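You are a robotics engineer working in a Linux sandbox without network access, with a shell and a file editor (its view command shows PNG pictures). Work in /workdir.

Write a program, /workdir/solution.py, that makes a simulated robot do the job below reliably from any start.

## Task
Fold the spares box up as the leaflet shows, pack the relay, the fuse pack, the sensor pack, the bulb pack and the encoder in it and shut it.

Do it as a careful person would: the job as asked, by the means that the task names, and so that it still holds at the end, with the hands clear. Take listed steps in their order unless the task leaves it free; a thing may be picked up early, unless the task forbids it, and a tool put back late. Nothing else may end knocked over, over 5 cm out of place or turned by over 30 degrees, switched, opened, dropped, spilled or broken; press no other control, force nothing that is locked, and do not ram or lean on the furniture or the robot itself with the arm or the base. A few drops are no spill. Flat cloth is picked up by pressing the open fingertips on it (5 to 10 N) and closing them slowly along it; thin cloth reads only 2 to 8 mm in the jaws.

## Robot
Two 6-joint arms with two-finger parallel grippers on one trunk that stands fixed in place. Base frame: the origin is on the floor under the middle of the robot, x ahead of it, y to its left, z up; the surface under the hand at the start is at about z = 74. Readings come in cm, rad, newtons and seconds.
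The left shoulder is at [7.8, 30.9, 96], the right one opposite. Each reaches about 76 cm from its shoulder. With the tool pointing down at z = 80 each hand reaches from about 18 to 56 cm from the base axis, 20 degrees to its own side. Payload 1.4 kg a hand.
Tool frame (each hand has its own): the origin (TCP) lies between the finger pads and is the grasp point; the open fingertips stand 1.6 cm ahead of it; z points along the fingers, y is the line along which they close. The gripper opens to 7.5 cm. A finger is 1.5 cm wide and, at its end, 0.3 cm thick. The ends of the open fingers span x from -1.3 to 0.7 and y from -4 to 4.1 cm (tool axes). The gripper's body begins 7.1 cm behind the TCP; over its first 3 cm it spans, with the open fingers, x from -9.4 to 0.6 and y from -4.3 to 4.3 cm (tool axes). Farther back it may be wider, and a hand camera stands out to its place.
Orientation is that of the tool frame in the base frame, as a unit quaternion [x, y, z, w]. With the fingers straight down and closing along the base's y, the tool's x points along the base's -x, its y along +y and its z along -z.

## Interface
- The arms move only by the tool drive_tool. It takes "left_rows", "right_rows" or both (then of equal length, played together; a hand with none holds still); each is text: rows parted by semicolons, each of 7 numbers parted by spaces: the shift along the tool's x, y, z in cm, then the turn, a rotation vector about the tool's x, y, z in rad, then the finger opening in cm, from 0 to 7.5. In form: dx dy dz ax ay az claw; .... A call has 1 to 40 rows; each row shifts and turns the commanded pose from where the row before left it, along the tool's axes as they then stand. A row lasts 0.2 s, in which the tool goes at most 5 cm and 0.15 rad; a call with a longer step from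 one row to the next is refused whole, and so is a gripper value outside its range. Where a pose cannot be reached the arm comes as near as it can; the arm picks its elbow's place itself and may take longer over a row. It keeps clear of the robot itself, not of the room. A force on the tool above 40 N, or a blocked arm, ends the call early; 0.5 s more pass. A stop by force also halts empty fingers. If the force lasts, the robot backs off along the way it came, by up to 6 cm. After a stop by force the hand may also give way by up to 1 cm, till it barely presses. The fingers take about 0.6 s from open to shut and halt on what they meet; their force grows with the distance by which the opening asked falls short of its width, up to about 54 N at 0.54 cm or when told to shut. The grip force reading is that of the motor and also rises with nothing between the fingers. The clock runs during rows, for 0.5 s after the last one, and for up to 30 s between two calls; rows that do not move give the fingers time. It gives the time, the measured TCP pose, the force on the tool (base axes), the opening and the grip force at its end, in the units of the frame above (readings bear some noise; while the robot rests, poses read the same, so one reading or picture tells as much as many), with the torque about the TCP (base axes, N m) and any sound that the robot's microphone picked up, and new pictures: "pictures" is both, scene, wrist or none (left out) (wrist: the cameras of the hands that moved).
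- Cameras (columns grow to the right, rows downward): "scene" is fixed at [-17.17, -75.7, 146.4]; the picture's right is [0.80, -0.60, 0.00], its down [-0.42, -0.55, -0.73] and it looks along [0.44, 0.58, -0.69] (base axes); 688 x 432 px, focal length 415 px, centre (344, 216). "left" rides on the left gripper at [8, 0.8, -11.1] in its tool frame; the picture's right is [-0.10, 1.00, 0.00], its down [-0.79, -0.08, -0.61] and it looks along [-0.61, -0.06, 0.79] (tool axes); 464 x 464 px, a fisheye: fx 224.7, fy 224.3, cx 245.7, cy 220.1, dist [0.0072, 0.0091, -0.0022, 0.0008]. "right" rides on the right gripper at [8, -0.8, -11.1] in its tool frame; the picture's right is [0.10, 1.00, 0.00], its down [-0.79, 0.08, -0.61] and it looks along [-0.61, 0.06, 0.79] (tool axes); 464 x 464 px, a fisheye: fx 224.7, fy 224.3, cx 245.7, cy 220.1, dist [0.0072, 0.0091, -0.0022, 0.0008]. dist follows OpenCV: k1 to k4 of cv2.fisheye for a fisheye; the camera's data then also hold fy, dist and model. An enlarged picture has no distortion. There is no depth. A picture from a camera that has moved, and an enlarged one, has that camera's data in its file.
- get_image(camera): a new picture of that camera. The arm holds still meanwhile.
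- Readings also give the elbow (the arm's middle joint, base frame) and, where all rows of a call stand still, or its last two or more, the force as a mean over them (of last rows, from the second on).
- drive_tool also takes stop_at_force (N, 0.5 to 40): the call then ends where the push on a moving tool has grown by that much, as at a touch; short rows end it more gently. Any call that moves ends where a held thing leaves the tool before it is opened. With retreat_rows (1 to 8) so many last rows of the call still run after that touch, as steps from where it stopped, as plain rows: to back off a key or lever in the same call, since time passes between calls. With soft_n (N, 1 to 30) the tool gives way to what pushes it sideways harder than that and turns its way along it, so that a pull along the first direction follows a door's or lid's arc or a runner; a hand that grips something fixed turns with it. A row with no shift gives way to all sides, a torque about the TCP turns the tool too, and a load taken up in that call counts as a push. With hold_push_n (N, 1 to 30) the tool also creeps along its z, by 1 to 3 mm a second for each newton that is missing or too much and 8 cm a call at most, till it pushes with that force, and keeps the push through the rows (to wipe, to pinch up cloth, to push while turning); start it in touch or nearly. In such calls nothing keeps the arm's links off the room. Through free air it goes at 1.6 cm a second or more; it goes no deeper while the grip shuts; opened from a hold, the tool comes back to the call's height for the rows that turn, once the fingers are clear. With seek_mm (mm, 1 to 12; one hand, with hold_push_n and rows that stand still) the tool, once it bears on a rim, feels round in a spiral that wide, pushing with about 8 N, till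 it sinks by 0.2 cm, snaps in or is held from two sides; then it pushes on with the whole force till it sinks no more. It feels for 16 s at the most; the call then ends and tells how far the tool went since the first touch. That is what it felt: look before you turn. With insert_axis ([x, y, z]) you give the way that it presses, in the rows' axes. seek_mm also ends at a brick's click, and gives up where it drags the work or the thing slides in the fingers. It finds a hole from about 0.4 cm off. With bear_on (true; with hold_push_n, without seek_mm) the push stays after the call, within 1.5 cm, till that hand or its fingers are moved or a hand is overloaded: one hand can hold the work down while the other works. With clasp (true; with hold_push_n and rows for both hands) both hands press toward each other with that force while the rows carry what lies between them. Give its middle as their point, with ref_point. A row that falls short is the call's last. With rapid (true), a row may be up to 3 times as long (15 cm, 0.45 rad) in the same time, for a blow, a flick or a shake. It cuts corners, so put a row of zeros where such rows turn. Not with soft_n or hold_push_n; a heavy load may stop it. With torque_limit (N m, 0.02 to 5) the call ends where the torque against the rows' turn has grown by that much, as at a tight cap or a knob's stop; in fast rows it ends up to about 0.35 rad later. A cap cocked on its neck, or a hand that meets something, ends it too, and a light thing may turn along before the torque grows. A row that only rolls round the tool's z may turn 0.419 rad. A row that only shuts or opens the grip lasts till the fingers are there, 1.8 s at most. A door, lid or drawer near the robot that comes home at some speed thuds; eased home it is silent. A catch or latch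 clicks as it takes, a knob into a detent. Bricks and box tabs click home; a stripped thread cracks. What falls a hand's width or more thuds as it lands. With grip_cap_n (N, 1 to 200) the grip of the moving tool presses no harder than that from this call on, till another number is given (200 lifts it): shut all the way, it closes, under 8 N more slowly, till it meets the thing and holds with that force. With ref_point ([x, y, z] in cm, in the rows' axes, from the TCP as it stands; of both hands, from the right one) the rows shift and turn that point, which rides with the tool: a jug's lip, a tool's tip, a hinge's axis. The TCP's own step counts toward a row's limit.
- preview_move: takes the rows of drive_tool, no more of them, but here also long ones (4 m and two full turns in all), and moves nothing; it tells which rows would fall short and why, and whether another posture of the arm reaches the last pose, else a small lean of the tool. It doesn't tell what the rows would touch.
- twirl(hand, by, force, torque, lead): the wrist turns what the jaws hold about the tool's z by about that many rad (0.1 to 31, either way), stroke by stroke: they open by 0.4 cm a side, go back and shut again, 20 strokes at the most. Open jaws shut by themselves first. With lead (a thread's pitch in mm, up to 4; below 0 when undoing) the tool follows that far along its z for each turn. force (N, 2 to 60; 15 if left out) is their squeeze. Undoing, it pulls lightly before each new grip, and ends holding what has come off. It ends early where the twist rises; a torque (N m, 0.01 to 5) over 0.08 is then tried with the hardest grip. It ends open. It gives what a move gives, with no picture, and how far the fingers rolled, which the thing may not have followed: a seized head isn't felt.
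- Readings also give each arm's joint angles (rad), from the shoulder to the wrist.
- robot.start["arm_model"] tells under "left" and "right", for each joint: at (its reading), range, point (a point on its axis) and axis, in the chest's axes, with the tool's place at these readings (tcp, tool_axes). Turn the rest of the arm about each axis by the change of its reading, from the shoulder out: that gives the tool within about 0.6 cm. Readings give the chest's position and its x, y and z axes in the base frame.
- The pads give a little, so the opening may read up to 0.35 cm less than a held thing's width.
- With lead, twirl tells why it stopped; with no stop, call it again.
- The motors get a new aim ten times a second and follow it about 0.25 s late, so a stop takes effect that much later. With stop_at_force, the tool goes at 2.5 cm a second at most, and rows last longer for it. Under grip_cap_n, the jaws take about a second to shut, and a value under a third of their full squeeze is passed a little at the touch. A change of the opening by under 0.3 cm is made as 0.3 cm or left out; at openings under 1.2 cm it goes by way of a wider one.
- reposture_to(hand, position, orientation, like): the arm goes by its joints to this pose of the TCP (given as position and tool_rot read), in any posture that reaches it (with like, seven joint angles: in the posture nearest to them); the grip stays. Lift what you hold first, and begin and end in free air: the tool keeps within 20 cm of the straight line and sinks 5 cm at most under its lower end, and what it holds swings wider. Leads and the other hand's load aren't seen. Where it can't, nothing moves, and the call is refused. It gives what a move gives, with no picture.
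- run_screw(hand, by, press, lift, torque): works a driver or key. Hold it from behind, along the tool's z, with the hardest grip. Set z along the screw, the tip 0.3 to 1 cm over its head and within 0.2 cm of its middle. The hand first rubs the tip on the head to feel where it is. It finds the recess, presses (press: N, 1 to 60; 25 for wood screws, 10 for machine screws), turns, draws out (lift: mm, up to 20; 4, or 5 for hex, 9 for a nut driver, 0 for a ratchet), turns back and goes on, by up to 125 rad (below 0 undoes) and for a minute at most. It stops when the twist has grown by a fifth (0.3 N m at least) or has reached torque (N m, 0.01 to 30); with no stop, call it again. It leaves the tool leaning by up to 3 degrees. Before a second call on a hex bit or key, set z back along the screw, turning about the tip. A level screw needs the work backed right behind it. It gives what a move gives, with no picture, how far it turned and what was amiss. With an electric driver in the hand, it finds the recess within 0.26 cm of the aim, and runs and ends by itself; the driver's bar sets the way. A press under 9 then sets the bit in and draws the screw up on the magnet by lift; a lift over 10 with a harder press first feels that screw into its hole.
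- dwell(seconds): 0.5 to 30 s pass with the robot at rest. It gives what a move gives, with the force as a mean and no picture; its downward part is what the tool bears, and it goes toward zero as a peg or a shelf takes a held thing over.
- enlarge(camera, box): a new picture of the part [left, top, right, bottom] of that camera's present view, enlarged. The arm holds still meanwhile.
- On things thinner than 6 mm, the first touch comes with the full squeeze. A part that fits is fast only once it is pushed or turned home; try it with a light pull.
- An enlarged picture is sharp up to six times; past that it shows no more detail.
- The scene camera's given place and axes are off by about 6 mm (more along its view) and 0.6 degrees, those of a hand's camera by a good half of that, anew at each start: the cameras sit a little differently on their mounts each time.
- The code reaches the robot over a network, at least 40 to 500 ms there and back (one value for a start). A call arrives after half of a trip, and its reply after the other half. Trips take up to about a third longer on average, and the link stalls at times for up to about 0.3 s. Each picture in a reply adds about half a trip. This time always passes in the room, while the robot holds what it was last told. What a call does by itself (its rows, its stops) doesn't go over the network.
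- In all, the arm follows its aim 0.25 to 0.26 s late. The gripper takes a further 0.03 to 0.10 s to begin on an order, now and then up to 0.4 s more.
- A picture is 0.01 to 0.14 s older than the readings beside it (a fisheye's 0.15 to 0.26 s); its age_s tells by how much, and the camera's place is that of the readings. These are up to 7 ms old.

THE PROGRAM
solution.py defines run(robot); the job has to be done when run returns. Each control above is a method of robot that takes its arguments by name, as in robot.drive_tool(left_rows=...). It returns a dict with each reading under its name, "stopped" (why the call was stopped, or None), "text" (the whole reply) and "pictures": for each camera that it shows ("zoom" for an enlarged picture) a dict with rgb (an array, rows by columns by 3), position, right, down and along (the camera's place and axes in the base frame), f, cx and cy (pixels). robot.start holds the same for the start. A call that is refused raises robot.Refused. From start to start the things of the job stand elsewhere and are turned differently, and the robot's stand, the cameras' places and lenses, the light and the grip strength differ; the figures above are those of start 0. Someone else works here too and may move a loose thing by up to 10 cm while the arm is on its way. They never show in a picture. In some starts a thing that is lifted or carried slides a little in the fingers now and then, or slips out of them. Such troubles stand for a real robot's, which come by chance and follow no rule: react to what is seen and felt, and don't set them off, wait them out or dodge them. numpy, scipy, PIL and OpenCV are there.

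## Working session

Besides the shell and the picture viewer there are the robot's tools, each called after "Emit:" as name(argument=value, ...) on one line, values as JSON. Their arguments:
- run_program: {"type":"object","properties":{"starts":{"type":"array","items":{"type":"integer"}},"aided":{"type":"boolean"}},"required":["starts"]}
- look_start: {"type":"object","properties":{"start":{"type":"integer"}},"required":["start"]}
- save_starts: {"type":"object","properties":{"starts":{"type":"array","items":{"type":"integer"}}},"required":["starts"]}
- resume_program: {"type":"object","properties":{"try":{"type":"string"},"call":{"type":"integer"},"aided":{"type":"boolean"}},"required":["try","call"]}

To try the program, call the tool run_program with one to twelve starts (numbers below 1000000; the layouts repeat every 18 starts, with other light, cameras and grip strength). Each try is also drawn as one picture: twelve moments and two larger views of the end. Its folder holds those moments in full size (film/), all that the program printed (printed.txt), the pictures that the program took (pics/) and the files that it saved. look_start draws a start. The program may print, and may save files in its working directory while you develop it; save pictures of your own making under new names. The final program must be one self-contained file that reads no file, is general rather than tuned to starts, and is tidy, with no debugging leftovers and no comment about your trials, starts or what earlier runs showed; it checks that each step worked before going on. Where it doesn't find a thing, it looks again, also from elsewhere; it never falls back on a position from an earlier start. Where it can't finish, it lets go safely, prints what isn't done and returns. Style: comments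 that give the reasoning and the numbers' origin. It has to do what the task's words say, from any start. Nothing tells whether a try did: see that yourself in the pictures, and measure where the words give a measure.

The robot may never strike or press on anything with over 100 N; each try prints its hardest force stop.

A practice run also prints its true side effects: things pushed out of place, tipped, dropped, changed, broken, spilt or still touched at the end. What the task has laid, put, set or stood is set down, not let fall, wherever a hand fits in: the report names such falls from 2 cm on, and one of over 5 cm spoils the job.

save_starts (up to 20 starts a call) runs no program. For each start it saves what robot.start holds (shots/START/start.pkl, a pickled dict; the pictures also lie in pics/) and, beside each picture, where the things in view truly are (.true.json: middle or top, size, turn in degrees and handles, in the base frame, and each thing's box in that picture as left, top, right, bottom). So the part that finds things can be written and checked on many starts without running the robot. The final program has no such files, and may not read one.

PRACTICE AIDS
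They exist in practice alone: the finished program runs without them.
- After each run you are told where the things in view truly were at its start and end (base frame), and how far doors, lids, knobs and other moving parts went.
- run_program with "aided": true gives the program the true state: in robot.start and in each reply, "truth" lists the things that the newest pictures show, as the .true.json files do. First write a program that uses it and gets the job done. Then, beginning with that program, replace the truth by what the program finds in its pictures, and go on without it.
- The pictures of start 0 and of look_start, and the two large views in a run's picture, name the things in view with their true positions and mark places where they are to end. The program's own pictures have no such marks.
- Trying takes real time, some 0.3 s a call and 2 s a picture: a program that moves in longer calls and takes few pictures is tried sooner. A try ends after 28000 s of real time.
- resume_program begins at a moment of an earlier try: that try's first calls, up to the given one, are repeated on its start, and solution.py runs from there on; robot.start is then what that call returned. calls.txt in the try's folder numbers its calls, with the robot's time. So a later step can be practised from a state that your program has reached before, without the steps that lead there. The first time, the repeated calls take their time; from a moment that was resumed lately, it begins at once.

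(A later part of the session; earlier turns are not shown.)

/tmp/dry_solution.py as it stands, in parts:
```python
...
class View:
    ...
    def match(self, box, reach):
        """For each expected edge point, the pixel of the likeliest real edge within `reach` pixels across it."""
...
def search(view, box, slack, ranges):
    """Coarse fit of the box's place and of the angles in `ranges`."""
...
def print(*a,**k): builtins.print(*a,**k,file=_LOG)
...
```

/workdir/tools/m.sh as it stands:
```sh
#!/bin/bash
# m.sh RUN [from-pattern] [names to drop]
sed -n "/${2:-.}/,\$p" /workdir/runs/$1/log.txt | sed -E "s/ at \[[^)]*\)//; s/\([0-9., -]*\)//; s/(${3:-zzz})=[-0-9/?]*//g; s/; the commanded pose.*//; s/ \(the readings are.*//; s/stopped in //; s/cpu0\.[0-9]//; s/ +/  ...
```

Emit:
run_program(starts=[1,3,4,6], aided=true)

```text
start 1: the program ran to its end; ended at 1459 s after 624 calls; force stops 5, the hardest at 40 N; side effects: none; picture: runs/048_start1/film.png
truly, at the start (base frame, cm): spares box middle [40.8, -22.2, 74.1], turned -155.0 degrees; relay middle [37.3, 10.0, 75.1], turned 3.0 degrees; spares box inside top [40.9, -22.4, 74.3], turned -155.0 degrees; fuse pack middle [26.8, 10.7, 74.9], turned -119.0 degrees; sensor pack middle [33.6, 2.3, 75.1], turned 0.0 degrees; bulb pack middle [52.1, 8.0, 75.0], turned -111.0 degrees; encoder middle [51.3, 0.8, 75.2], turned -63.0 degrees; spares box front wall middle [36.3, -12.6, 74.1], turned to -0.0 degrees (shut 90.0, open 0.0); processor fan middle [30.1, 21.0, 74.7], turned -90.0 degrees; spares box wall top middle [35.2, -10.1, 74.1], turned to -0.0 degrees (shut 90.0, open 0.0); processor middle [41.1, 18.2, 76.0], turned -90.0 degrees; spares box inner wall middle [34.0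, -7.7, 74.1], turned to 0.0 degrees (shut 90.0, open 0.0); spares box right front ear middle [25.3, -17.6, 74.1], turned to -0.0 degrees (shut 90.0, open 0.0); spares box right side middle [29.8, -27.3, 74.1], turned to 0.0 degrees (shut 90.0, open 0.0); coin cell middle [47.1, 18.2, 76.0], turned -90.0 degrees; spares box left front ear middle [47.2, -7.4, 74.1], turned to -0.0 degrees (shut 90.0, open 0.0)
truly, at the end (base frame, cm): spares box middle [39.4, -22.0, 74.2], turned 160.0 degrees; relay middle [37.3, 10.0, 75.1], turned 3.0 degrees; spares box inside top [39.4, -22.1, 74.3], turned 160.0 degrees; sensor pack middle [33.6, 2.3, 75.1], turned 0.0 degrees; bulb pack middle [52.1, 8.0, 75.0], turned -111.0 degrees; encoder middle [51.3, 0.8, 75.2], turned -63.0 degrees; spares box lid flap middle [29.3, -49.6, 75.7], turned to 54.0 degrees (shut 90.0, open 0.0); heat sink middle [30.1, 32.0, 75.5], turned -90.0 degrees; red memory module middle [40.4, 29.2, 76.4], turned -90.0 degrees; spares box right lid wing middle [21.9, -37.8, 74.4], turned to 7.5 degrees (shut 90.0, open 0.0); spares box lid middle [32.3, -41.3, 74.1], turned to 0.1 degrees (shut 90.0, open 0.0); test plate middle [41.6, 52.5, 75.5], turned -90.0 degrees; red memory module middle [44.4, 29.2, 76.4], turned -90.0 degrees; yellow power module middle [48.4, 29.2, 76.6], turned 0.0 degrees; spares box left lid wing middle [42.6, -45.4, 74.2], turned to 0.8 degrees (shut 90.0, open 0.0); blue graphics card middle [52.4, 29.2, 77.7], turned 180.0 degrees
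truly, parts that move: spares box front wall turns from 90 (shut) to 0 (open) degrees: -0 at the start, -0.3 to 90.8 on the way, 89.4 at the end; spares box wall top turns from 90 (shut) to 0 (open) degrees: -0 at the start, -0 to 98.4 on the way, 84 at the end; spares box inner wall turns from 90 (shut) to 0 (open) degrees: 0 at the start, 0 to 108.2 on the way, 95.1 at the end; spares box right front ear turns from 90 (shut) to 0 (open) degrees: -0 at the start, -0.6 to 139.2 on the way, 89.6 at the end; spares box right side turns from 90 (shut) to 0 (open) degrees: 0 at the start, 0 to 134.4 on the way, 91.6 at the end; spares box left front ear turns from 90 (shut) to 0 (open) degrees: -0 at the start, -3.6 to 151.7 on the way, 89.6 at the end; spares box left side turns from 90 (shut) to 0 (open) degrees: 0 at the start, 0 to 136.2 on the way, 89.2 at the end; spares box back wall turns from 90 (shut) to 0 (open) degrees: -0 at the start, -1.8 to 0.4 on the way, -0.1 at the end
FAILED Failed('the right wing does not stay up')

start 3: the program ran to its end; ended at 1440 s after 709 calls; force stops 4, the hardest at 40 N; side effects: none; picture: runs/048_start3/film.png
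truly, at the start (base frame, cm): spares box middle [39.9, -5.3, 74.1], turned 159.0 degrees; relay middle [31.7, 17.0, 75.1], turned 62.0 degrees; spares box inside top [39.8, -5.5, 74.3], turned 159.0 degrees; fuse pack middle [42.0, 24.6, 74.9], turned 57.0 degrees; sensor pack middle [50.2, 22.0, 75.1], turned 42.0 degrees; bulb pack middle [31.6, 27.1, 75.0], turned 131.0 degrees; encoder middle [67.1, 23.1, 75.2], turned -4.0 degrees; spares box right side middle [28.6, -1.1, 74.1], turned to 0.0 degrees (shut 90.0, open 0.0); processor fan middle [35.1, 36.0, 74.7], turned -90.0 degrees; spares box right back ear middle [24.9, -11.0, 74.1], turned to 0.0 degrees (shut 90.0, open 0.0); processor middle [46.1, 33.2, 76.0], turned -90.0 degrees; spares box back wall middle [36.2, -15.2, 74.1], turned to -0.0 degrees (shut 90.0, open 0.0); coin cell middle [52.1, 33.2, 76.0], turned -90.0 degrees; red memory module middle [45.4, 44.2, 76.4], turned -90.0 degrees; spares box right front ear middle [32.3, 9.0, 74.1], turned to -0.0 degrees (shut 90.0, open 0.0); spares box right lid wing middle [22.2, -21.1, 74.1], turned to 0.0 degrees (shut 90.0, open 0.0)
truly, at the end (base frame, cm): spares box middle [40.1, -3.8, 74.1], turned -166.0 degrees; heat sink middle [35.1, 47.0, 75.5], turned -90.0 degrees; processor fan middle [35.1, 36.0, 74.7], turned -90.0 degrees; red memory module middle [45.4, 44.2, 76.4], turned -90.0 degrees; processor middle [46.1, 33.2, 76.0], turned -90.0 degrees; red memory module middle [49.4, 44.2, 76.4], turned -90.0 degrees; yellow power module middle [53.4, 44.2, 76.6], turned 0.0 degrees; parts holder middle [51.6, 41.0, 75.3], turned -90.0 degrees; blue graphics card middle [57.4, 44.2, 77.7], turned -180.0 degrees; purple licence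 dongle middle [57.8, 33.2, 76.9], turned -90.0 degrees; test plate middle [46.6, 67.5, 75.5], turned -90.0 degrees
truly, parts that move: spares box right side turns from 90 (shut) to 0 (open) degrees: 0 at the start, 0 to 137.3 on the way, 91.4 at the end; spares box right back ear turns from 90 (shut) to 0 (open) degrees: 0 at the start, -5.8 to 145.6 on the way, 89.5 at the end; spares box back wall turns from 90 (shut) to 0 (open) degrees: -0 at the start, -0.8 to 19.9 on the way, 19.7 at the end; spares box right front ear turns from 90 (shut) to 0 (open) degrees: -0 at the start, -5.8 to 149.4 on the way, 89.6 at the end; spares box right lid wing turns from 90 (shut) to 0 (open) degrees: 0 at the start, 0 to 140.8 on the way, 88.3 at the end; spares box front wall turns from 90 (shut) to 0 (open) degrees: -0 at the start, -5.2 to 90.8 on the way, 89.4 at the end; spares box lid turns from 90 (shut) to 0 (open) degrees: -0 at the start, -1 to 92.1 on the way, 90.7 at the end; spares box wall top turns from 90 (shut) to 0 (open) degrees: -0 at the start, -0 to 98.7 on the way, 85.5 at the end
ALL DONE 2

start 4: the program ran to its end; ended at 2093 s after 1098 calls; force stops 8, the hardest at 40 N; side effects: none; picture: runs/048_start4/film.png
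truly, at the start (base frame, cm): spares box middle [48.2, -28.6, 74.1], turned 163.0 degrees; relay middle [28.7, -5.5, 75.1], turned -143.0 degrees; spares box inside top [48.2, -28.7, 74.3], turned 163.0 degrees; fuse pack middle [43.2, 1.3, 74.9], turned -2.0 degrees; sensor pack middle [51.6, -0.4, 75.1], turned -1.0 degrees; bulb pack middle [60.1, -6.6, 75.0], turned -58.0 degrees; encoder middle [33.5, 5.2, 75.2], turned -160.0 degrees; processor fan middle [35.1, 16.0, 74.7], turned -90.0 degrees; spares box right side middle [36.7, -25.1, 74.1], turned to 0.0 degrees (shut 90.0, open 0.0); spares box right back ear middle [33.7, -35.2, 74.1], turned to 0.0 degrees (shut 90.0, open 0.0); processor middle [46.1, 13.2, 76.0], turned -90.0 degrees; spares box right front ear middle [39.8, -14.8, 74.1], turned to -0.0 degrees (shut 90.0, open 0.0); heat sink middle [35.1, 27.0, 75.5], turned -90.0 degrees; red memory module middle [45.4, 24.2, 76.4], turned -90.0 degrees; spares box back wall middle [45.2, -38.7, 74.1], turned to -0.0 degrees (shut 90.0, open 0.0); spares box right lid wing middle [31.7, -45.5, 74.1], turned to 0.0 degrees (shut 90.0, open 0.0)
truly, at the end (base frame, cm): spares box middle [42.5, 4.3, 74.1], turned 174.0 degrees; heat sink middle [35.1, 27.0, 75.5], turned -90.0 degrees; test plate middle [46.6, 47.5, 75.5], turned -90.0 degrees; red memory module middle [47.2, 26.8, 76.4], turned -92.0 degrees; processor fan middle [36.1, 20.0, 74.7], turned -72.0 degrees; red memory module middle [51.2, 26.7, 76.4], turned -92.0 degrees; yellow power module middle [55.2, 26.6, 76.6], turned -1.0 degrees; spares box wall top middle [43.3, 12.1, 79.0], turned to 82.0 degrees (shut 90.0, open 0.0); spares box lid flap middle [43.2, 11.3,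 79.2], turned to 94.3 degrees (shut 90.0, open 0.0); parts holder middle [53.3, 23.5, 75.3], turned -92.0 degrees; processor middle [47.7, 15.8, 76.0], turned -91.0 degrees; spares box front wall middle [43.3, 12.4, 76.6], turned to 89.5 degrees (shut 90.0, open 0.0); blue graphics card middle [59.2, 26.5, 77.7], turned 178.0 degrees; spares box inner wall middle [43.3, 11.7, 76.7], turned to 97.0 degrees (shut 90.0, open 0.0); spares box right lid wing middle [33.3, 5.1, 78.3], turned to 88.3 degrees (shut 90.0, open 0.0)
truly, parts that move: spares box right side turns from 90 (shut) to 0 (open) degrees: 0 at the start, 0 to 139.2 on the way, 90.7 at the end; spares box right back ear turns from 90 (shut) to 0 (open) degrees: 0 at the start, -9.8 to 141.7 on the way, 89.5 at the end; spares box right front ear turns from 90 (shut) to 0 (open) degrees: -0 at the start, -9.8 to 159.6 on the way, 89.6 at the end; spares box back wall turns from 90 (shut) to 0 (open) degrees: -0 at the start, -1.6 to 90.6 on the way, 89.1 at the end; spares box right lid wing turns from 90 (shut) to 0 (open) degrees: 0 at the start, 0 to 143.1 on the way, 88.3 at the end; spares box front wall turns from 90 (shut) to 0 (open) degrees: -0 at the start, -0.2 to 90.8 on the way, 89.5 at the end; spares box wall top turns from 90 (shut) to 0 (open) degrees: -0 at the start, -0 to 98.4 on the way, 82 at the end; spares box inner wall turns from 90 (shut) to 0 (open) degrees: 0 at the start, -1 to 106.3 on the way, 97 at the end
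FAILED Failed('the lid does not stay shut')

start 6: the program ran to its end; ended at 1368 s after 643 calls; force stops 1, the hardest at 40 N; side effects: none; picture: runs/048_start6/film.png
truly, at the start (base frame, cm): spares box middle [41.3, -9.2, 74.1], turned -175.0 degrees; relay middle [25.2, 11.3, 75.1], turned -124.0 degrees; spares box inside top [41.4, -9.4, 74.3], turned -175.0 degrees; fuse pack middle [32.4, 21.8, 74.9], turned -107.0 degrees; sensor pack middle [41.8, 17.6, 75.1], turned -118.0 degrees; bulb pack middle [64.5, 19.7, 75.0], turned 35.0 degrees; encoder middle [33.7, 14.4, 75.2], turned -2.0 degrees; spares box right side middle [29.3, -10.2, 74.1], turned to 0.0 degrees (shut 90.0, open 0.0); processor fan middle [30.1, 31.0, 74.7], turned -90.0 degrees; processor middle [41.1, 28.2, 76.0], turned -90.0 degrees; spares box right back ear middle [30.2, -20.7, 74.1], turned to 0.0 degrees (shut 90.0, open 0.0); spares box right front ear middle [28.4, 0.5, 74.1], turned to -0.0 degrees (shut 90.0, open 0.0); spares box back wall middle [42.2, -19.7, 74.1], turned to -0.0 degrees (shut 90.0, open 0.0); red memory module middle [40.4, 39.2, 76.4], turned -90.0 degrees; coin cell middle [47.1, 28.2, 76.0], turned -90.0 degrees; spares box front wall middle [40.4, 1.3, 74.1], turned to -0.0 degrees (shut 90.0, open 0.0)
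truly, at the end (base frame, cm): spares box middle [34.7, -14.2, 74.1], turned -179.0 degrees; relay middle [25.2, 11.3, 75.1], turned -124.0 degrees; fuse pack middle [32.4, 21.8, 74.9], turned -107.0 degrees; sensor pack middle [29.6, -11.5, 75.4], turned 90.0 degrees; bulb pack middle [64.5, 19.7, 75.0], turned 35.0 degrees; encoder middle [33.7, 14.4, 75.2], turned -2.0 degrees; spares box lid flap middle [35.2, -40.9, 82.4], turned to 86.3 degrees (shut 90.0, open 0.0); heat sink middle [30.1, 42.0, 75.5], turned -90.0 degrees; red memory module middle [40.4, 39.2, 76.4], turned -90.0 degrees; spares box right lid wing middle [24.0, -34.6, 78.2], turned to 0.2 degrees (shut 90.0, open 0.0); red memory module middle [44.4, 39.2, 76.4], turned -90.0 degrees; processor fan middle [30.1, 31.0, 74.7], turned -90.0 degrees; spares box lid middle [35.1, -34.1, 78.1], turned to -0.5 degrees (shut 90.0, open 0.0); yellow power module middle [48.4, 39.2, 76.6], turned 0.0 degrees; processor middle [41.1, 28.2, 76.0], turned -90.0 degrees; blue graphics card middle [52.4, 39.2, 77.7], turned -180.0 degrees
truly, parts that move: spares box right side turns from 90 (shut) to 0 (open) degrees: 0 at the start, 0 to 140.9 on the way, 91.6 at the end; spares box right back ear turns from 90 (shut) to 0 (open) degrees: 0 at the start, -13.2 to 151.2 on the way, 89.2 at the end; spares box right front ear turns from 90 (shut) to 0 (open) degrees: -0 at the start, -13.2 to 143.8 on the way, 89.6 at the end; spares box back wall turns from 90 (shut) to 0 (open) degrees: -0 at the start, -1 to 47 on the way, 18.8 at the end; spares box front wall turns from 90 (shut) to 0 (open) degrees: -0 at the start, -0.2 to 90.6 on the way, 89.5 at the end; spares box wall top turns from 90 (shut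) to 0 (open) degrees: -0 at the start, -0 to 98.6 on the way, 82.8 at the end; spares box inner wall turns from 90 (shut) to 0 (open) degrees: 0 at the start, -0.1 to 110.1 on the way, 96.3 at the end; spares box right lid wing turns from 90 (shut) to 0 (open) degrees: 0 at the start, 0 to 0.3 on the way, 0.2 at the end
FAILED Failed('the sensor pack is not in sight')
```

```bash
cd /workdir; tools/m.sh 048_start1 "lid's wings" 'Rfe|Lfe|Rbe|Lbe|Rside|Lside|front|top|inner|Rtab|Ltab' | head -70
```

```text
===== folding the lid's wings and flap up
('Fold', 'flap', 0, 49, 'right', -1, 0) None cost 1.5
 look[360 854s] r ok d [-0.31 0.32 -0.08] 0.2 
 [366] STOP row 20 (right hand): the held thing left the tool
 look[371 884s] r ok d [ 0.14 -0.44 -0.01] 0.0 flap=34/33 
('Fold', 'flap', 0, 42, 'right', -1, 0) None cost 1.0
 look[382 913s] r ok d [ 0.1 -0.03 0. ] 0.3 flap=89/88 
('Fold', 'left wing', -1.5, 42, 'right', 1, 15) None cost 3.8
 look[384 919s] r ok d [-0.16 0.03 0.12] -0.5 flap=89/88 
 [390] STOP row 2 (right hand): the force on the tool passed its limit at 40 N
 look[395 943s] r ok d [ 0.52 -0.68 -0.01] -0.3 flap=89/54 Lwing=-3/0 
 FAILED the left wing does not stay up
 look[398 951s] r BAD d [0. 0. 0.] -0.0 flap=89/54 Lwing=-3/0 cpu1.4
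 look[400 955s] r ok d [-0.01 0.16 -0.03] -0.2 flap=89/54 Lwing=-2/0 cpu1.5
('Fold', 'left wing', -1.5, 49, 'right', -1, -15) None cost 3.4
 look[402 959s] r BAD d [0. 0. 0.] -0.0 flap=89/54 Lwing=-2/0 
 look[404 963s] r ok d [ 0.12 -0.19 0.04] 0.2 flap=89/54? Lwing=-2/0? 
 [410] STOP row 2 (right hand): the force on the tool passed its limit at 40 N
 look[415 989s] r ok d [ 0.69 0.29 -0.09] -0.0 flap=88/54 Lwing=11/1 cpu1.7
('Fold', 'left wing', -1.5, 49, 'right', -1, -15) None cost 3.3
 look[428 1016s] r BAD d [0. 0. 0.] -0.0 flap=88/54 Lwing=11/0 cpu1.5
 look[430 1022s] r ok d [-0.1 -0.03 0.03] 0.5 flap=88/54? 
 FAILED the left wing does not stay up
 look[432 1026s] r ok d [-0.05 0.18 -0. ] -0.5 flap=88/54 Rwing=-2/1 Lwing=1/0 cpu1.5
('Fold', 'left wing', 0.0, 49, 'right', -1, -15) None cost 3.7
 look[434 1031s] r BAD d [0. 0. 0.] 0.0 flap=88/54 Rwing=-2/1 Lwing=1/0 
 look[436 1034s] r ok d [ 0.09 -0.13 0.02] 0.2 flap=88/54? Rwing=-2/1? Lwing=2/0? 
 look[448 1061s] r BAD d [0. 0. 0.] 0.0 flap=88/54 Rwing=-2/1 Lwing=2/0 cpu1.7
 look[450 1066s] r ok d [-0.34 0.08 -0.03] 0.5 flap=88/54? Rwing=-1/1? Lwing=-1/0? cpu1.4
 FAILED the left wing does not stay up
 look[452 1072s] r ok d [-0.23 0.08 0.01] -0.5 flap=88/54 Rwing=-2/1 Lwing=1/0 cpu2.0
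('Fold', 'left wing', -1.5, 42, 'right', -1, -15) None cost 3.8
 look[454 1077s] r BAD d [0. 0. 0.] 0.0 flap=88/54 Rwing=-2/1 Lwing=1/0 
 look[456 1081s] r ok d [ 0.17 -0.05 0.02] 0.2 flap=88/54? Rwing=-2/1? Lwing=1/0? 
 look[467 1106s] r BAD d [0. 0. 0.] 0.0 flap=88/54 Rwing=-2/1 Lwing=1/0 cpu2.2
 look[469 1112s] r ok d [-0.27 -0.04 -0.03] 0.2 flap=88/54? Rwing=-2/1? cpu1.1
 FAILED the left wing does not stay up
 look[471 1117s] r ok d [-0.15 0.15 0.02] -0.4 flap=88/54 Rwing=-1/1 Lwing=2/0 cpu2.0
('Fold', 'left wing', 0.0, 42, 'right', -1, -15) None cost 4.0
 look[473 1122s] r BAD d [0. 0. 0.] 0.0 flap=88/54 Rwing=-1/1 Lwing=2/0 cpu1.0
 look[475 1126s] r ok d [ 0.13 -0.19 -0.01] 0.2 flap=88/54? Rwing=-1/1? Lwing=2/0? 
 look[485 1150s] r BAD d [0. 0. 0.] 0.0 flap=88/54 Rwing=-1/1 Lwing=2/0 cpu2.2
 look[487 1156s] r ok d [-0.3 0.14 0.01] 0.3 flap=88/54? Rwing=-1/1? cpu1.2
 FAILED the left wing does not stay up
 look[489 1161s] r ok d [-0.19 0.09 -0.02] -0.4 flap=88/54 Rwing=-2/1 Lwing=3/0 cpu1.9
('Fold', 'right wing', 0.0, 28, 'right', 1, 30) None cost 4.0
 look[491 1166s] r ok d [ 0.45 -0.02 0.02] 0.6 flap=88/54 Rwing=-2/1 Lwing=2/0 
 [496] STOP row 1 (right hand): the force on the tool passed its limit at 40 N
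 look[502 1188s] r ok d [ 0.18 0.12 -0.03] 0.1 flap=88/54 Rwing=19/2 Lwing=1/0 cpu1.2
('Fold', 'right wing', -3.0, 42, 'right', 1, 15) None cost 3.3
 look[515 1214s] r ok d [-0.08 -0.11 0.04] -0.1 flap=88/54 Rwing=14/2 Lwing=1/0 cpu1.0
 FAILED the right wing does not stay up
 look[517 1217s] r ok d [-0.16 -0.1 -0.03] -0.3 flap=88/54 Rwing=1/2 Lwing=3/0 cpu2.1
('Fold', 'left wing', -1.5, 35, 'right', -1, -15) None cost 4.1
 look[519 1223s] r BAD d [0. 0. 0.] 0.0 flap=88/54 Rwing=1/2 Lwing=3/0 
 look[521 1227s] r ok d [ 0.01 -0.03 0.02] -0.1 flap=88/54? Rwing=1/2? Lwing=3/0? 
 look[533 1252s] r BAD d [0. 0. 0.] 0.0 flap=88/54 Rwing=1/2 Lwing=3/0 cpu2.2
 look[535 1257s] r ok d [-0.18 0.04 -0.02] 0.3 flap=88/54? Rwing=1/2? cpu1.2
 FAILED the left wing does not stay up
 look[537 1262s] r ok d [-0.23 0.14 0.02] -0.5 flap=88/54 Rwing=0/2 Lwing=2/0 cpu2.7
('Fold', 'right wing', 0.0, 28, 'right', 1, 30) None cost 4.0
 look[539 1268s] r ok d [ 0.52 0.01 -0.01] 0.6 flap=88/54 Rwing=0/2 Lwing=2/0 
 look[550 1294s] r ok d [0.07 0.18 0.02] -0.1 flap=88/54 Rwing=17/2 Lwing=1/0 cpu1.4
('Fold', 'left wing', -1.5, 35, 'right', 1, 15) None cost 4.2
 look[552 1303s] r ok d [-0.39 0. -0.02] -0.5 flap=88/54 Rwing=17/2 
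 [557] STOP row 2 (right hand): the force on the tool passed its limit at 40 N
 look[563 1327s] r ok d [ 0.01 -0.06 -0. ] -0.0 flap=87/54 Rwing=17/2 Lwing=-3/0 cpu1.2
 FAILED the left wing does not stay up
 look[566 1336s] r ok d [0.06 0.04 0.01] -0.3 flap=87/54 Rwing=0/2 Lwing=2/0 cpu2.0
('Fold', 'left wing', -1.5, 28, 'right', -1, -15) None cost 4.2
```

View /workdir/runs/048_start3/film.png

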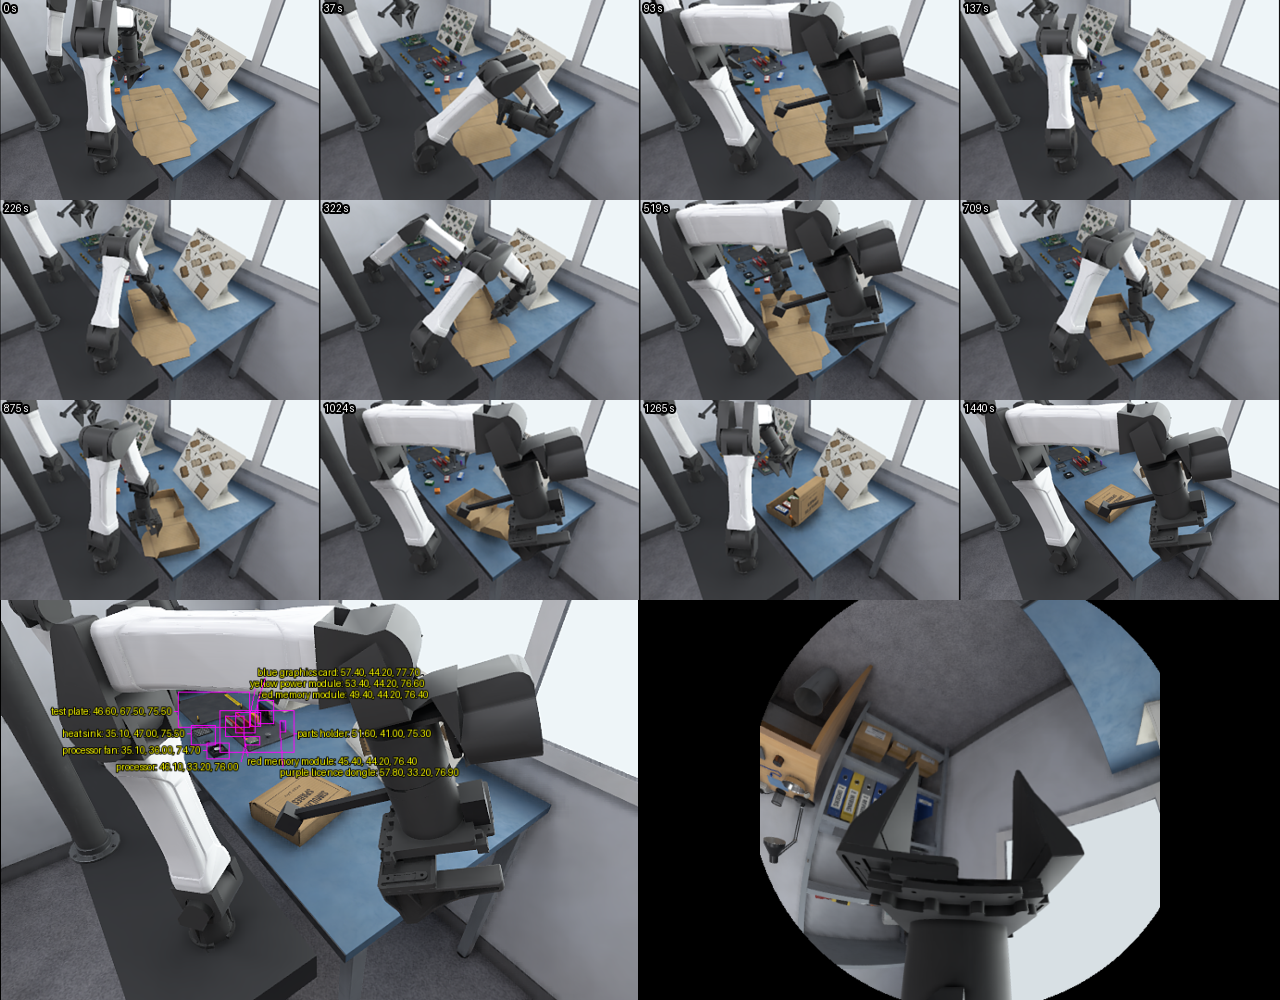

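```bash
cd /workdir/runs && for r in 048_start*; do echo $r $(ls -l --time-style=+%H:%M -tr $r | awk 'NR>1{print $6}' | sed -n '1p;$p'); done; for r in 047_start*; do echo -n "$r $(ls -l --time-style=+%H:%M -tr $r | awk 'NR>1{print $6}' | sed -n '1p;$p' | tr '\n' ' ');"; done; echo; cd ..; grep -h "^CK\|   cpu" runs/048_start3/log.txt | tr '\n' ' '; echo; sed -n '/lid.s wings/,$p' runs/048_start1/log.txt | head -9 | cut -c1-250; sed -n '384,392p' runs/048_start1/calls.txt | cut -c1-200
```

```text
048_start1 00:00 21:30
048_start3 00:00 21:32
048_start4 00:00 21:53
048_start6 00:00 21:29
047_start0 00:00 20:16 ;047_start10 00:00 20:02 ;047_start12 00:00 19:45 ;047_start13 00:00 20:07 ;047_start14 00:00 20:07 ;047_start15 00:00 20:15 ;047_start16 00:00 20:12 ;047_start17 00:00 20:24 ;047_start2 00:00 20:11 ;047_start5 00:00 20:18 ;047_start7 00:00 20:26 ;047_start9 00:00 19:46 ;
CK 40 s1 94s    cpu 22 CK 98 s2 243s    cpu 5 CK 201 s3 478s    cpu 19 CK 280 s4 639s    cpu 8 CK 413 s5 943s    cpu 26 CK 450 s6 1016s    cpu 7 CK 554 s7 1203s    cpu 8 CK 708 s8 1435s    cpu 19 
===== folding the lid's wings and flap up
('Fold', 'flap', 0, 49, 'right', -1, 0) None cost 1.5
  look[360 854s] r ok d [-0.31  0.32 -0.08] 0.2 at [ 39.6 -21.6] 161 true (39.5, -22.1, 74.2, 160.0, 0) front=92/89? top=90/84? inner=90/95? Rside=90/89 Rfe=89/90? Rbe=88/84 Lside=92/90 Lfe=89/90? Lbe=84/85 cpu0.2
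   [366] STOP stopped in row 20 (right hand): the held thing left the tool; the commanded pose is now the measured one ([2.0, 0.0, 0.4], [1.3, -2.0, 27.6]) [0.7, 0.0, 0.0] [0.6, -0.1, 1.2]
  look[371 884s] r ok d [ 0.14 -0.44 -0.01] 0.0 at [ 39.6 -21.2] 161 true (39.6, -21.8, 74.2, 160.0, 0) front=92/89? top=90/84? inner=90/95? flap=34/33 Rside=90/89 Rfe=89/90? Rbe=88/84 Lside=93/90 Lfe=89/90? Lbe=84/85 cpu0.8
('Fold', 'flap', 0, 42, 'right', -1, 0) None cost 1.0
  look[382 913s] r ok d [ 0.1  -0.03  0.  ] 0.3 at [ 39.5 -21.1] 161 true (39.5, -21.8, 74.2, 160.0, 0) front=92/89? top=90/84? inner=90/95? flap=89/88 Rside=90/89 Rfe=89/90? Rbe=88/84 Lside=93/90 Lfe=89/90? Lbe=83/85 cpu0.8
('Fold', 'left wing', -1.5, 42, 'right', 1, 15) None cost 3.8
  look[384 919s] r ok d [-0.16  0.03  0.12] -0.5 at [ 39.6 -21.2] 161 true (39.5, -21.8, 74.2, 160.0, 0) front=92/89? top=90/84? inner=90/95 flap=89/88 Rside=90/89 Rfe=89/90? Rbe=88/84 Lside=93/90 Lfe=89/90 Lbe=83/85 cpu0.2
384 918.7 s drive_tool
385 920.3 s drive_tool
386 921.4 s drive_tool
387 922.4 s drive_tool
388 925.2 s drive_tool
389 926.3 s drive_tool
390 927.4 s drive_tool
391 932.7 s drive_tool
392 936.6 s dwell
```

```bash
cd /workdir && tools/m.sh 048_start6 "lid's wings" 'Rfe|Lfe|Rbe|Lbe|Rside|Lside|front|top|inner|Rtab|Ltab' | grep -v "^ goal" | head -60
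```

```text
===== folding the lid's wings and flap up
('Fold', 'left wing', 0.0, 28, 'right', -1, -30) None cost 3.7
 look[337 762s] r ok d [0.32 0.13 0.02] 0.0 
 look[348 786s] r ok d [-0.41 0.19 0.01] -0.4 Lwing=-3/0 
 FAILED the left wing does not stay up
 look[350 789s] r BAD d [0. 0. 0.] -0.0 Lwing=-3/0 cpu2.8
 look[352 794s] r BAD d [0. 0. 0.] -0.0 Lwing=-3/0 cpu2.0
 look[354 798s] r ok d [ 0.25 -0.03 -0.01] 0.6 Rwing=95/0 cpu1.7
 plan: here 4.7 there 1.9 ('Fold', 'flap', -5, 49, 'right', -1, 0)
draw ('Hold', 'left side', 'right', 3, -1, 0, 0.0, 2.2) [ 32. -15.] 166
 look[356 815s] r ok d [-0.29 -0.09 0.04] -0.5 Rwing=95/0? 
 look[364 824s] r ok d [-0.28 -0.41 0.07] -0.4 Rwing=95/0? 
('Fold', 'flap', -5, 49, 'right', -1, 0) None cost 1.4
 look[366 829s] r ok d [-0. 0.13 -0.04] 0.1 Rwing=95/0 
 look[376 854s] r ok d [-0. 0.26 -0.02] -0.1 flap=8/6 Rwing=95/0 cpu1.1
('Fold', 'flap', -5, 49, 'right', -1, 0) None cost 1.1
 look[386 878s] r ok d [ 0.22 -0.56 0.01] 0.0 flap=37/36 Rwing=95/0 cpu1.0
('Fold', 'flap', -5, 42, 'right', -1, 0) None cost 0.9
 look[396 904s] r ok d [-0.12 0.05 0.02] 0.0 flap=87/86 Rwing=95/0 cpu1.0
('Fold', 'left wing', -1.5, 35, 'right', -1, -15) None cost 3.6
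 look[398 909s] r ok d [ 0.22 -0.13 -0.06] 0.2 flap=87/86 Rwing=95/0 
 look[409 933s] r ok d [-0.43 0.18 -0.01] -0.4 flap=87/86 Rwing=96/0 Lwing=-1/1 
 FAILED the left wing does not stay up
 look[411 937s] r ok d [-0.27 -0.13 0.06] -0.1 flap=87/86 Rwing=96/0? Lwing=2/1 
('Fold', 'left wing', -1.5, 28, 'right', -1, -15) None cost 3.7
 look[413 941s] r ok d [ 0.38 0.1 -0.09] 0.4 flap=87/86 Rwing=96/0 Lwing=2/1 
 [418] STOP row 1 (right hand): the force on the tool passed its limit at 40 N
 look[423 959s] r ok d [-0.32 0.26 0.02] -1.4 flap=87/86 Rwing=98/0 Lwing=25/22 cpu1.0
('Fold', 'left wing', -1.5, 28, 'right', -1, -15) None cost 3.5
 look[436 980s] r ok d [0.18 0.13 0.01] -0.3 flap=87/86 Rwing=97/0 Lwing=35/34 
('Fold', 'left wing', -1.5, 28, 'right', -1, -15) None cost 3.0
 look[445 1005s] r ok d [-0.18 -0.06 0.02] -0.1 flap=87/86 Rwing=97/0 Lwing=84/84 
CK 445 s5 1005s
 cpu 31
===== raising the lid
 plan: here None there 4.4 ('Raise', 'right wing', 0, 'right', 1, 0)
draw ('Hold', 'left side', 'right', 3, -1, 0, 0.0, 2.2) [ 33.5 -15. ] 180
 look[447 1013s] r ok d [ 0.09 -0.16 0.06] 0.1 flap=87/86? Rwing=97/0? Lwing=84/84 
 look[455 1022s] r ok d [-0.2 0.19 0.06] -0.2 flap=87/86? Rwing=97/0? Lwing=84/84 
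('Raise', 'right wing', -2, 'right', 1, 0) ('Hold', 'left side', 'left', -4, 1, -36, 16.0, 2.9) cost 4.1
 look[460 1037s] l ok d [-0. -0.01 -0.05] -0.1 flap=87/86 Rwing=97/0 Lwing=84/84? 
 look[465 1045s] r ok d [-0.17 -0.04 -0.08] 0.1 flap=88/86 Rwing=96/0 Lwing=85/84? 
 FAILED the right wing is not between the fingers
 look[478 1066s] r ok d [-0.25 -0.3 0.09] 0.0 flap=88/86? Rwing=96/0? Lwing=85/84? 
('Raise', 'right wing', 0, 'right', 1, 0) ('Hold', 'left side', 'left', -4, 1, -36, 16.0, 2.9) cost 4.1
 look[481 1073s] l ok d [-0.07 0.16 0.02] 0.0 flap=88/86 Rwing=96/0 Lwing=85/84? 
 look[487 1082s] r ok d [-0.12 -0.2 -0.13] -0.7 flap=91/86 Rwing=96/0 Lwing=86/84? 
 FAILED the right wing is not between the fingers
 look[499 1102s] r ok d [-0.14 -0.36 0.1 ] 0.7 flap=91/86? Rwing=96/0? Lwing=86/84? 
('Raise', 'right wing', 2, 'right', 1, 0) ('Hold', 'left side', 'left', -4, 1, -36, 16.0, 2.9) cost 4.2
 look[502 1111s] l ok d [-0.06 0.06 0.01] -0.1 flap=91/86 Rwing=96/0 Lwing=86/84? 
 look[508 1119s] r ok d [-0.64 0.09 -0.11] -0.4 flap=91/86 Rwing=96/0 Lwing=86/84? 
 FAILED the right wing is not between the fingers
 look[519 1139s] r ok d [-0.13 -0.2 0.12] 0.2 flap=91/86? Rwing=96/0? Lwing=86/84? 
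('Raise', 'flap', -2, 'right', -1, 15) ('Hold', 'right side', 'left', -4, -1, 24, 16.0, 2.9) cost 3.1
 look[523 1151s] l ok d [ 0.45 0.18 -0.11] 0.1 flap=91/86 Rwing=96/0 Lwing=87/84 
 look[529 1159s] r ok d [0.42 0.08 0.1 ] 0.5 flap=91/86 Rwing=95/0 Lwing=87/84 
 look[543 1193s] r ok d [-0.16 -0.41 0.04] 0.6 back=18/19 flap=89/86 Rwing=95/0 Lwing=87/84 
CK 543 s6 1193s
 cpu 13
```

```bash
cd /workdir/tools && cat > folds.py <<'E'
import re,glob,sys
rows=[]
for f in sorted(sum([glob.glob('/workdir/runs/%s*/log.txt'%p) for p in sys.argv[2:]],[])):
    L=open(f).read().split('\n');ang={}
    for i,l in enumerate(L):
        m=re.match(r"\('Fold', '([a-z ]+)', ([-0-9.]+), (\d+), '(\w+)', (-?1), (-?\d+)\) None cost ([0-9.]+)",l)
        if m:
            n=m[1].replace('right ','R').replace('left ','L');j=i+1
            while j<len(L) and not re.match(r"\(|draw|carry|=====|rake|CK",L[j]): j+=1
            txt='\n'.join(L[i:j]);a=re.findall(r' %s=(-?\d+)/(-?\d+)(?!\?|\d)'%n,txt);b=re.findall(r' %s=(-?\d+)/(-?\d+)'%n,'\n'.join(L[:i]))
            at=re.findall(r'at \[([^\]]*)\] (-?\d+)',txt or '')
            rows.append((n,f.split('/')[-2].replace('_start','.'),m[2],m[3],m[4][0],m[5],m[6],m[7],b[-1][1] if b else '0',a[-1][1] if a else '0','F'*txt.count('force on the tool')+'h'*txt.count('held thing'),' '.join(at[0][0].split())+' '+at[0][1] if at else ''))
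for r in sorted(rows,key=lambda r:r[0]):
    if re.search(sys.argv[1],r[0]) and int(r[8])<25: print('%s %-7s st%5s t%s %s s%2s l%3s c%s %3s->%3s %-2s %s'%r)
E
python3 folds.py . 047 048
```

```text
Lside 047.0   st -2.5 t49 r s-1 l  0 c1.9   0->  0 FF 31.4 -20.8 153
Lside 047.0   st    0 t49 r s-1 l  0 c1.7   0->  0 FF 30.9 -21.1 153
Lside 047.0   st   -5 t49 r s-1 l  0 c1.7   0-> 27    30.8 -21.1 152
Lside 047.0   st   -5 t49 r s-1 l  0 c1.7  11-> 33    30. -20.9 154
Lside 047.10  st    5 t49 r s-1 l  0 c2.0   0-> 21    38.1 -12.9 144
Lside 047.10  st    5 t49 r s-1 l  0 c1.7  21-> 37    36.9 -12.5 143
Lside 047.12  st    5 t49 r s-1 l  0 c1.6   0-> 30    36.3 -12.9 145
Lside 047.13  st    5 t49 r s-1 l  0 c2.0   0->  7    37.9 -20.1 145
Lside 047.13  st    5 t49 r s-1 l  0 c1.8   7-> 32 hh 36.3 -19.3 143
Lside 047.14  st   -5 t49 r s-1 l-15 c2.7   0-> 25 h  29.7 -26. -179
Lside 047.15  st   -5 t49 r s-1 l  0 c2.3   0-> 30    29.9 -27.1 151
Lside 047.16  st    5 t49 r s-1 l  0 c3.1   0->  6    44.6 -20.4 150
Lside 047.16  st    5 t49 r s-1 l  0 c2.8   6-> 34    42.4 -20.2 150
Lside 047.17  st    5 t49 r s-1 l  0 c2.4   0-> 22 h  39.8 -12.9 154
Lside 047.17  st    5 t49 r s-1 l  0 c2.1  22-> 39    37. -12.4 153
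Lside 047.2   st    5 t49 r s-1 l  0 c2.7   0-> 30    42.9 -10.2 152
Lside 047.5   st    0 t49 r s 1 l 15 c2.6   0->  0    33.5 -22.5 -145
Lside 047.5   st  2.5 t49 r s 1 l 15 c2.2   0->  0 F  30. -24.9 -146
Lside 047.5   st    0 t49 r s 1 l 15 c2.1   0->  0 F  29.9 -24.9 -146
Lside 047.5   st    5 t49 r s 1 l 15 c1.9   0->  0    28. -26.5 -146
Lside 047.5   st  2.5 t42 r s 1 l 15 c2.3   0->  0    27. -27.1 -146
Lside 047.5   st    5 t42 r s 1 l 15 c2.3   0->  0    27.1 -27.1 -145
Lside 047.5   st    0 t42 r s 1 l 15 c2.3   0->  0 F  27.3 -26.9 -145
Lside 047.5   st    5 t42 r s 1 l  0 c2.4   0->  5    27.7 -26.9 -145
Lside 047.5   st    5 t42 r s 1 l  0 c2.3   5-> 26    27.1 -26.9 -145
Lside 047.7   st    5 t49 r s-1 l  0 c1.6   0-> 28 h  31.3 -14.9 152
Lside 047.9   st    5 t49 r s-1 l  0 c1.7   0->  4    36.4 -10.4 145
Lside 047.9   st    5 t49 r s-1 l  0 c1.4   4-> 30 h  33.5 -9.3 143
Lside 048.1   st   -5 t49 r s 1 l 15 c2.4   0-> 23 h  34.9 -27.1 -145
Lside 048.1   st -2.5 t49 r s 1 l 15 c2.1  23-> 38    32.7 -27.5 -145
Lside 048.3   st    5 t49 r s-1 l  0 c2.6   0-> 30    38.7 -4.8 161
Lside 048.4   st   -5 t49 r s 1 l 15 c3.4   0->  0 F  40.9 -24.8 -145
Lside 048.4   st   -5 t49 r s 1 l 15 c3.1   0->  1 FF 40.6 -24.9 -145
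Lside 048.4   st -2.5 t49 r s 1 l 15 c3.5   1->  0    40.7 -24.9 -145
Lside 048.4   st    0 t49 r s 1 l 15 c3.8   0-> 26 h  40.5 -24.3 -145
Lside 048.6   st    5 t49 r s-1 l  0 c1.5   0-> 29    35. -13. 145
Lwing 047.7   st -3.0 t49 r s-1 l-15 c3.6   0-> 30 Fh 35.5 -13.7 178
Lwing 048.1   st -1.5 t42 r s 1 l 15 c3.8   0->  0 F  39.6 -21.2 161
Lwing 048.1   st -1.5 t49 r s-1 l-15 c3.4   0->  1 F  39.3 -20.5 160
Lwing 048.1   st -1.5 t49 r s-1 l-15 c3.3   1->  0    38.5 -20.4 160
Lwing 048.1   st  0.0 t49 r s-1 l-15 c3.7   0->  0    38.6 -20.5 160
Lwing 048.1   st -1.5 t42 r s-1 l-15 c3.8   0->  0    39.1 -20.7 161
Lwing 048.1   st  0.0 t42 r s-1 l-15 c4.0   0->  0    39.3 -20.9 161
Lwing 048.1   st -1.5 t35 r s-1 l-15 c4.1   0->  0    39.3 -20.8 161
Lwing 048.1   st -1.5 t35 r s 1 l 15 c4.2   0->  0 F  39.4 -21.2 161
Lwing 048.1   st -1.5 t28 r s-1 l-15 c4.2   0->  1    39.3 -21.1 160
Lwing 048.1   st -1.5 t28 r s-1 l-15 c4.2   1->  1    39. -23. 160
Lwing 048.3   st -1.5 t42 r s-1 l-15 c2.4   0->  2 F  34. -6.8 160
Lwing 048.3   st -1.5 t35 r s-1 l-15 c2.7   2->  5 F  34.3 -7.3 159
Lwing 048.3   st  0.0 t35 r s-1 l-15 c2.7   5-> 29    34.5 -7.5 159
Lwing 048.4   st -1.5 t42 r s-1 l-15 c3.4   0->  0 F  34.6 -16.7 164
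Lwing 048.4   st -1.5 t35 r s-1 l-15 c3.6   0->  0 F  34.9 -16.6 164
Lwing 048.4   st  0.0 t42 r s-1 l-15 c3.5   0->  0 F  35.3 -16.7 165
Lwing 048.4   st  0.0 t42 r s-1 l-15 c3.4   0->  2    35.7 -16.7 165
Lwing 048.4   st -1.5 t49 r s-1 l-15 c2.9   2->  8    35.6 -16.7 165
Lwing 048.4   st -1.5 t49 r s-1 l-15 c2.9   8-> 37    35.3 -16.9 165
Lwing 048.6   st  0.0 t28 r s-1 l-30 c3.7   0->  0    31.5 -14.2 153
Lwing 048.6   st -1.5 t35 r s-1 l-15 c3.6   0->  1    32. -14.4 166
Lwing 048.6   st -1.5 t28 r s-1 l-15 c3.7   1-> 22 F  32.2 -14.6 166
Lwing 048.6   st -1.5 t28 r s-1 l-15 c3.5  22-> 34    32.3 -15. 164
Rside 047.0   st   -5 t42 r s 1 l  0 c1.8   0->  0    31.6 -19.5 144
Rside 047.0   st -2.5 t35 r s 1 l 15 c3.5   0-> 22 F  31.9 -19.8 145
Rside 047.0   st -2.5 t35 r s 1 l 15 c3.4  22-> 40    32.3 -20.1 145
Rside 047.10  st    5 t28 r s 1 l  0 c3.2   0-> 17    47.4 -7.7 172
Rside 047.10  st    5 t28 r s 1 l  0 c2.9  17-> 26    47.3 -7.6 172
Rside 047.12  st  2.5 t28 r s 1 l  0 c3.6   0-> 19    45.8 -11.9 -150
Rside 047.12  st  2.5 t28 r s 1 l  0 c3.2  19-> 31    45.9 -12.2 -150
Rside 047.13  st    5 t28 r s 1 l  0 c3.1   0-> 18    48.8 -21.5 161
Rside 047.13  st    5 t28 r s 1 l  0 c2.8  18-> 29    48.5 -21.3 161
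Rside 047.14  st   -5 t28 r s 1 l  0 c2.6   0-> 18    37.6 -27.7 167
Rside 047.14  st   -5 t28 r s 1 l  0 c2.3  18-> 31    37.4 -27.8 167
Rside 047.15  st   -5 t42 r s 1 l  0 c2.0   0-> 24 F  34.9 -24.8 144
Rside 047.15  st -2.5 t42 r s 1 l  0 c1.8  24-> 40    35.2 -25.4 143
Rside 047.16  st    5 t28 r s 1 l  0 c2.8   0->  7    44.4 -20.2 150
Rside 047.16  st    5 t28 r s 1 l  0 c2.5   7-> 18    44.3 -20.1 150
Rside 047.16  st    5 t28 r s 1 l  0 c2.5  18-> 27    44.5 -20.1 150
Rside 047.17  st    5 t42 r s 1 l  0 c2.3   0-> 24 hh 38.8 -12.4 153
Rside 047.17  st    5 t42 r s 1 l  0 c2.0  24-> 37    39.5 -12.7 153
Rside 047.2   st   -5 t49 l s-1 l 30 c4.0   0-> 32    50.2 -5.8 -157
Rside 047.5   st    5 t28 r s-1 l  0 c3.0   0->  1 FF 37.9 -8.6 -166
Rside 047.5   st  2.5 t28 r s-1 l  0 c2.8   1-> 16 F  38.5 -8.2 -167
Rside 047.5   st  2.5 t28 r s-1 l  0 c2.7  16-> 26    38.5 -8.2 -167
Rside 047.7   st   -5 t42 r s 1 l  0 c2.2   0-> 25    33.4 -17.2 145
Rside 047.9   st    5 t42 r s 1 l-15 c2.8   0-> 27    45.2 -9.8 156
Rside 048.1   st  2.5 t28 r s-1 l  0 c2.9   0-> 18    40.8 -21.6 -154
Rside 048.1   st    0 t28 r s-1 l  0 c2.6  18-> 28    41.1 -21.6 -155
Rside 048.3   st    5 t35 r s 1 l  0 c2.7   0-> 26    39.1 -4.5 161
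Rside 048.4   st    5 t28 r s-1 l  0 c3.2   0-> 18    48.3 -26. 166
Rside 048.4   st    5 t28 r s-1 l  0 c2.8  18-> 28    48.3 -26. 166
Rside 048.6   st    5 t28 r s 1 l  0 c3.0   0-> 18    41. -9.3 -176
Rside 048.6   st    5 t28 r s 1 l  0 c2.6  18-> 28    40.6 -9.3 -175
Rwing 047.7   st -3.0 t35 r s 1 l 15 c3.5   0->  5 F  35.7 -13.7 177
Rwing 047.7   st -1.5 t28 r s 1 l  0 c2.9   5-> 28    36.5 -12.5 -173
Rwing 048.1   st  0.0 t28 r s 1 l 30 c4.0   1->  2 F  39.2 -20.9 161
Rwing 048.1   st -3.0 t42 r s 1 l 15 c3.3   2->  2    39.1 -20.8 161
Rwing 048.1   st  0.0 t28 r s 1 l 30 c4.0   2->  2    39.1 -20.9 161
Rwing 048.1   st  0.0 t28 r s 1 l 30 c4.0   2->  2 F  39.2 -21.2 161
Rwing 048.1   st -3.0 t35 r s 1 l 15 c3.2   2->  8    39.2 -21.3 161
Rwing 048.3   st -3.0 t28 r s 1 l  0 c2.6   0-> 25    42.1 -7.5 159
Rwing 048.4   st -1.5 t28 r s-1 l  0 c3.1   0-> 25 F  36.7 -17.6 -167
flap 047.7   st    5 t49 r s-1 l  0 c1.5   0-> 38    36. -14.8 178
flap 048.1   st    0 t49 r s-1 l  0 c1.5   0-> 33 h  39.6 -21.6 161
flap 048.3   st   -5 t49 r s-1 l  0 c1.7   0-> 36    34.2 -7.2 160
flap 048.4   st -2.5 t49 r s-1 l  0 c1.6   0-> 39    34.8 -19.3 163
flap 048.6   st   -5 t49 r s-1 l  0 c1.4   0->  6    32.2 -14.9 166
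flap 048.6   st   -5 t49 r s-1 l  0 c1.1   6-> 36    32. -14.5 166
top 047.0   st    0 t49 r s 1 l  0 c3.0   0-> 22    32.2 -20.4 145
top 047.10  st    2 t49 l s 1 l-15 c3.3   0-> 22    36.3 -12.4 143
top 047.12  st    2 t49 l s 1 l-15 c3.1   0-> 22    35.2 -12.7 144
top 047.13  st    2 t49 r s 1 l 15 c3.7   0-> 22    35.8 -19. 142
top 047.14  st    2 t49 r s 1 l  0 c1.8   0-> 19    37.5 -27.7 167
top 047.15  st    2 t49 r s 1 l 15 c2.8   0->  8 h  35.1 -25.6 143
top 047.16  st    2 t49 r s 1 l  0 c1.7   0-> 14 h  36.2 -24.8 173
top 047.16  st    2 t49 r s 1 l  0 c1.3  14-> 27    35.9 -27.3 175
top 047.17  st    2 t42 l s 1 l-15 c3.2   0-> 18    36.6 -12.3 153
top 047.2   st    2 t42 l s 1 l-15 c3.6   0-> 18    41.9 -10.1 151
top 047.5   st    2 t49 r s 1 l  0 c1.3   0-> 22    33.3 -27.8 -173
top 047.7   st    2 t49 r s 1 l  0 c1.7   0-> 17 h  33.3 -24.9 165
top 047.9   st    2 t49 l s 1 l-15 c2.5   0-> 16 h  33.3 -9.3 143
top 048.1   st    1 t49 r s 1 l-15 c2.3   0-> 14 h  43.8 -22.3 -166
top 048.1   st    0 t49 r s 1 l  0 c1.8  14-> 17 h  43.8 -23.4 -167
top 048.1   st    0 t49 r s 1 l  0 c1.8  17-> 27    46.5 -26.4 -171
top 048.3   st    1 t49 l s 1 l-15 c2.6   1-> 20    33.2 -7.2 159
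top 048.4   st    1 t49 r s 1 l-15 c2.2   0-> 18 F  37.9 -27.3 -173
top 048.4   st    1 t49 r s 1 l-15 c1.8  18-> 31    37.8 -27.4 -173
top 048.6   st    1 t42 l s 1 l-15 c3.1   0-> 17    32. -12.3 152
top 048.6   st    1 t42 l s 1 l-15 c2.7  17-> 27    32. -12.5 152
```

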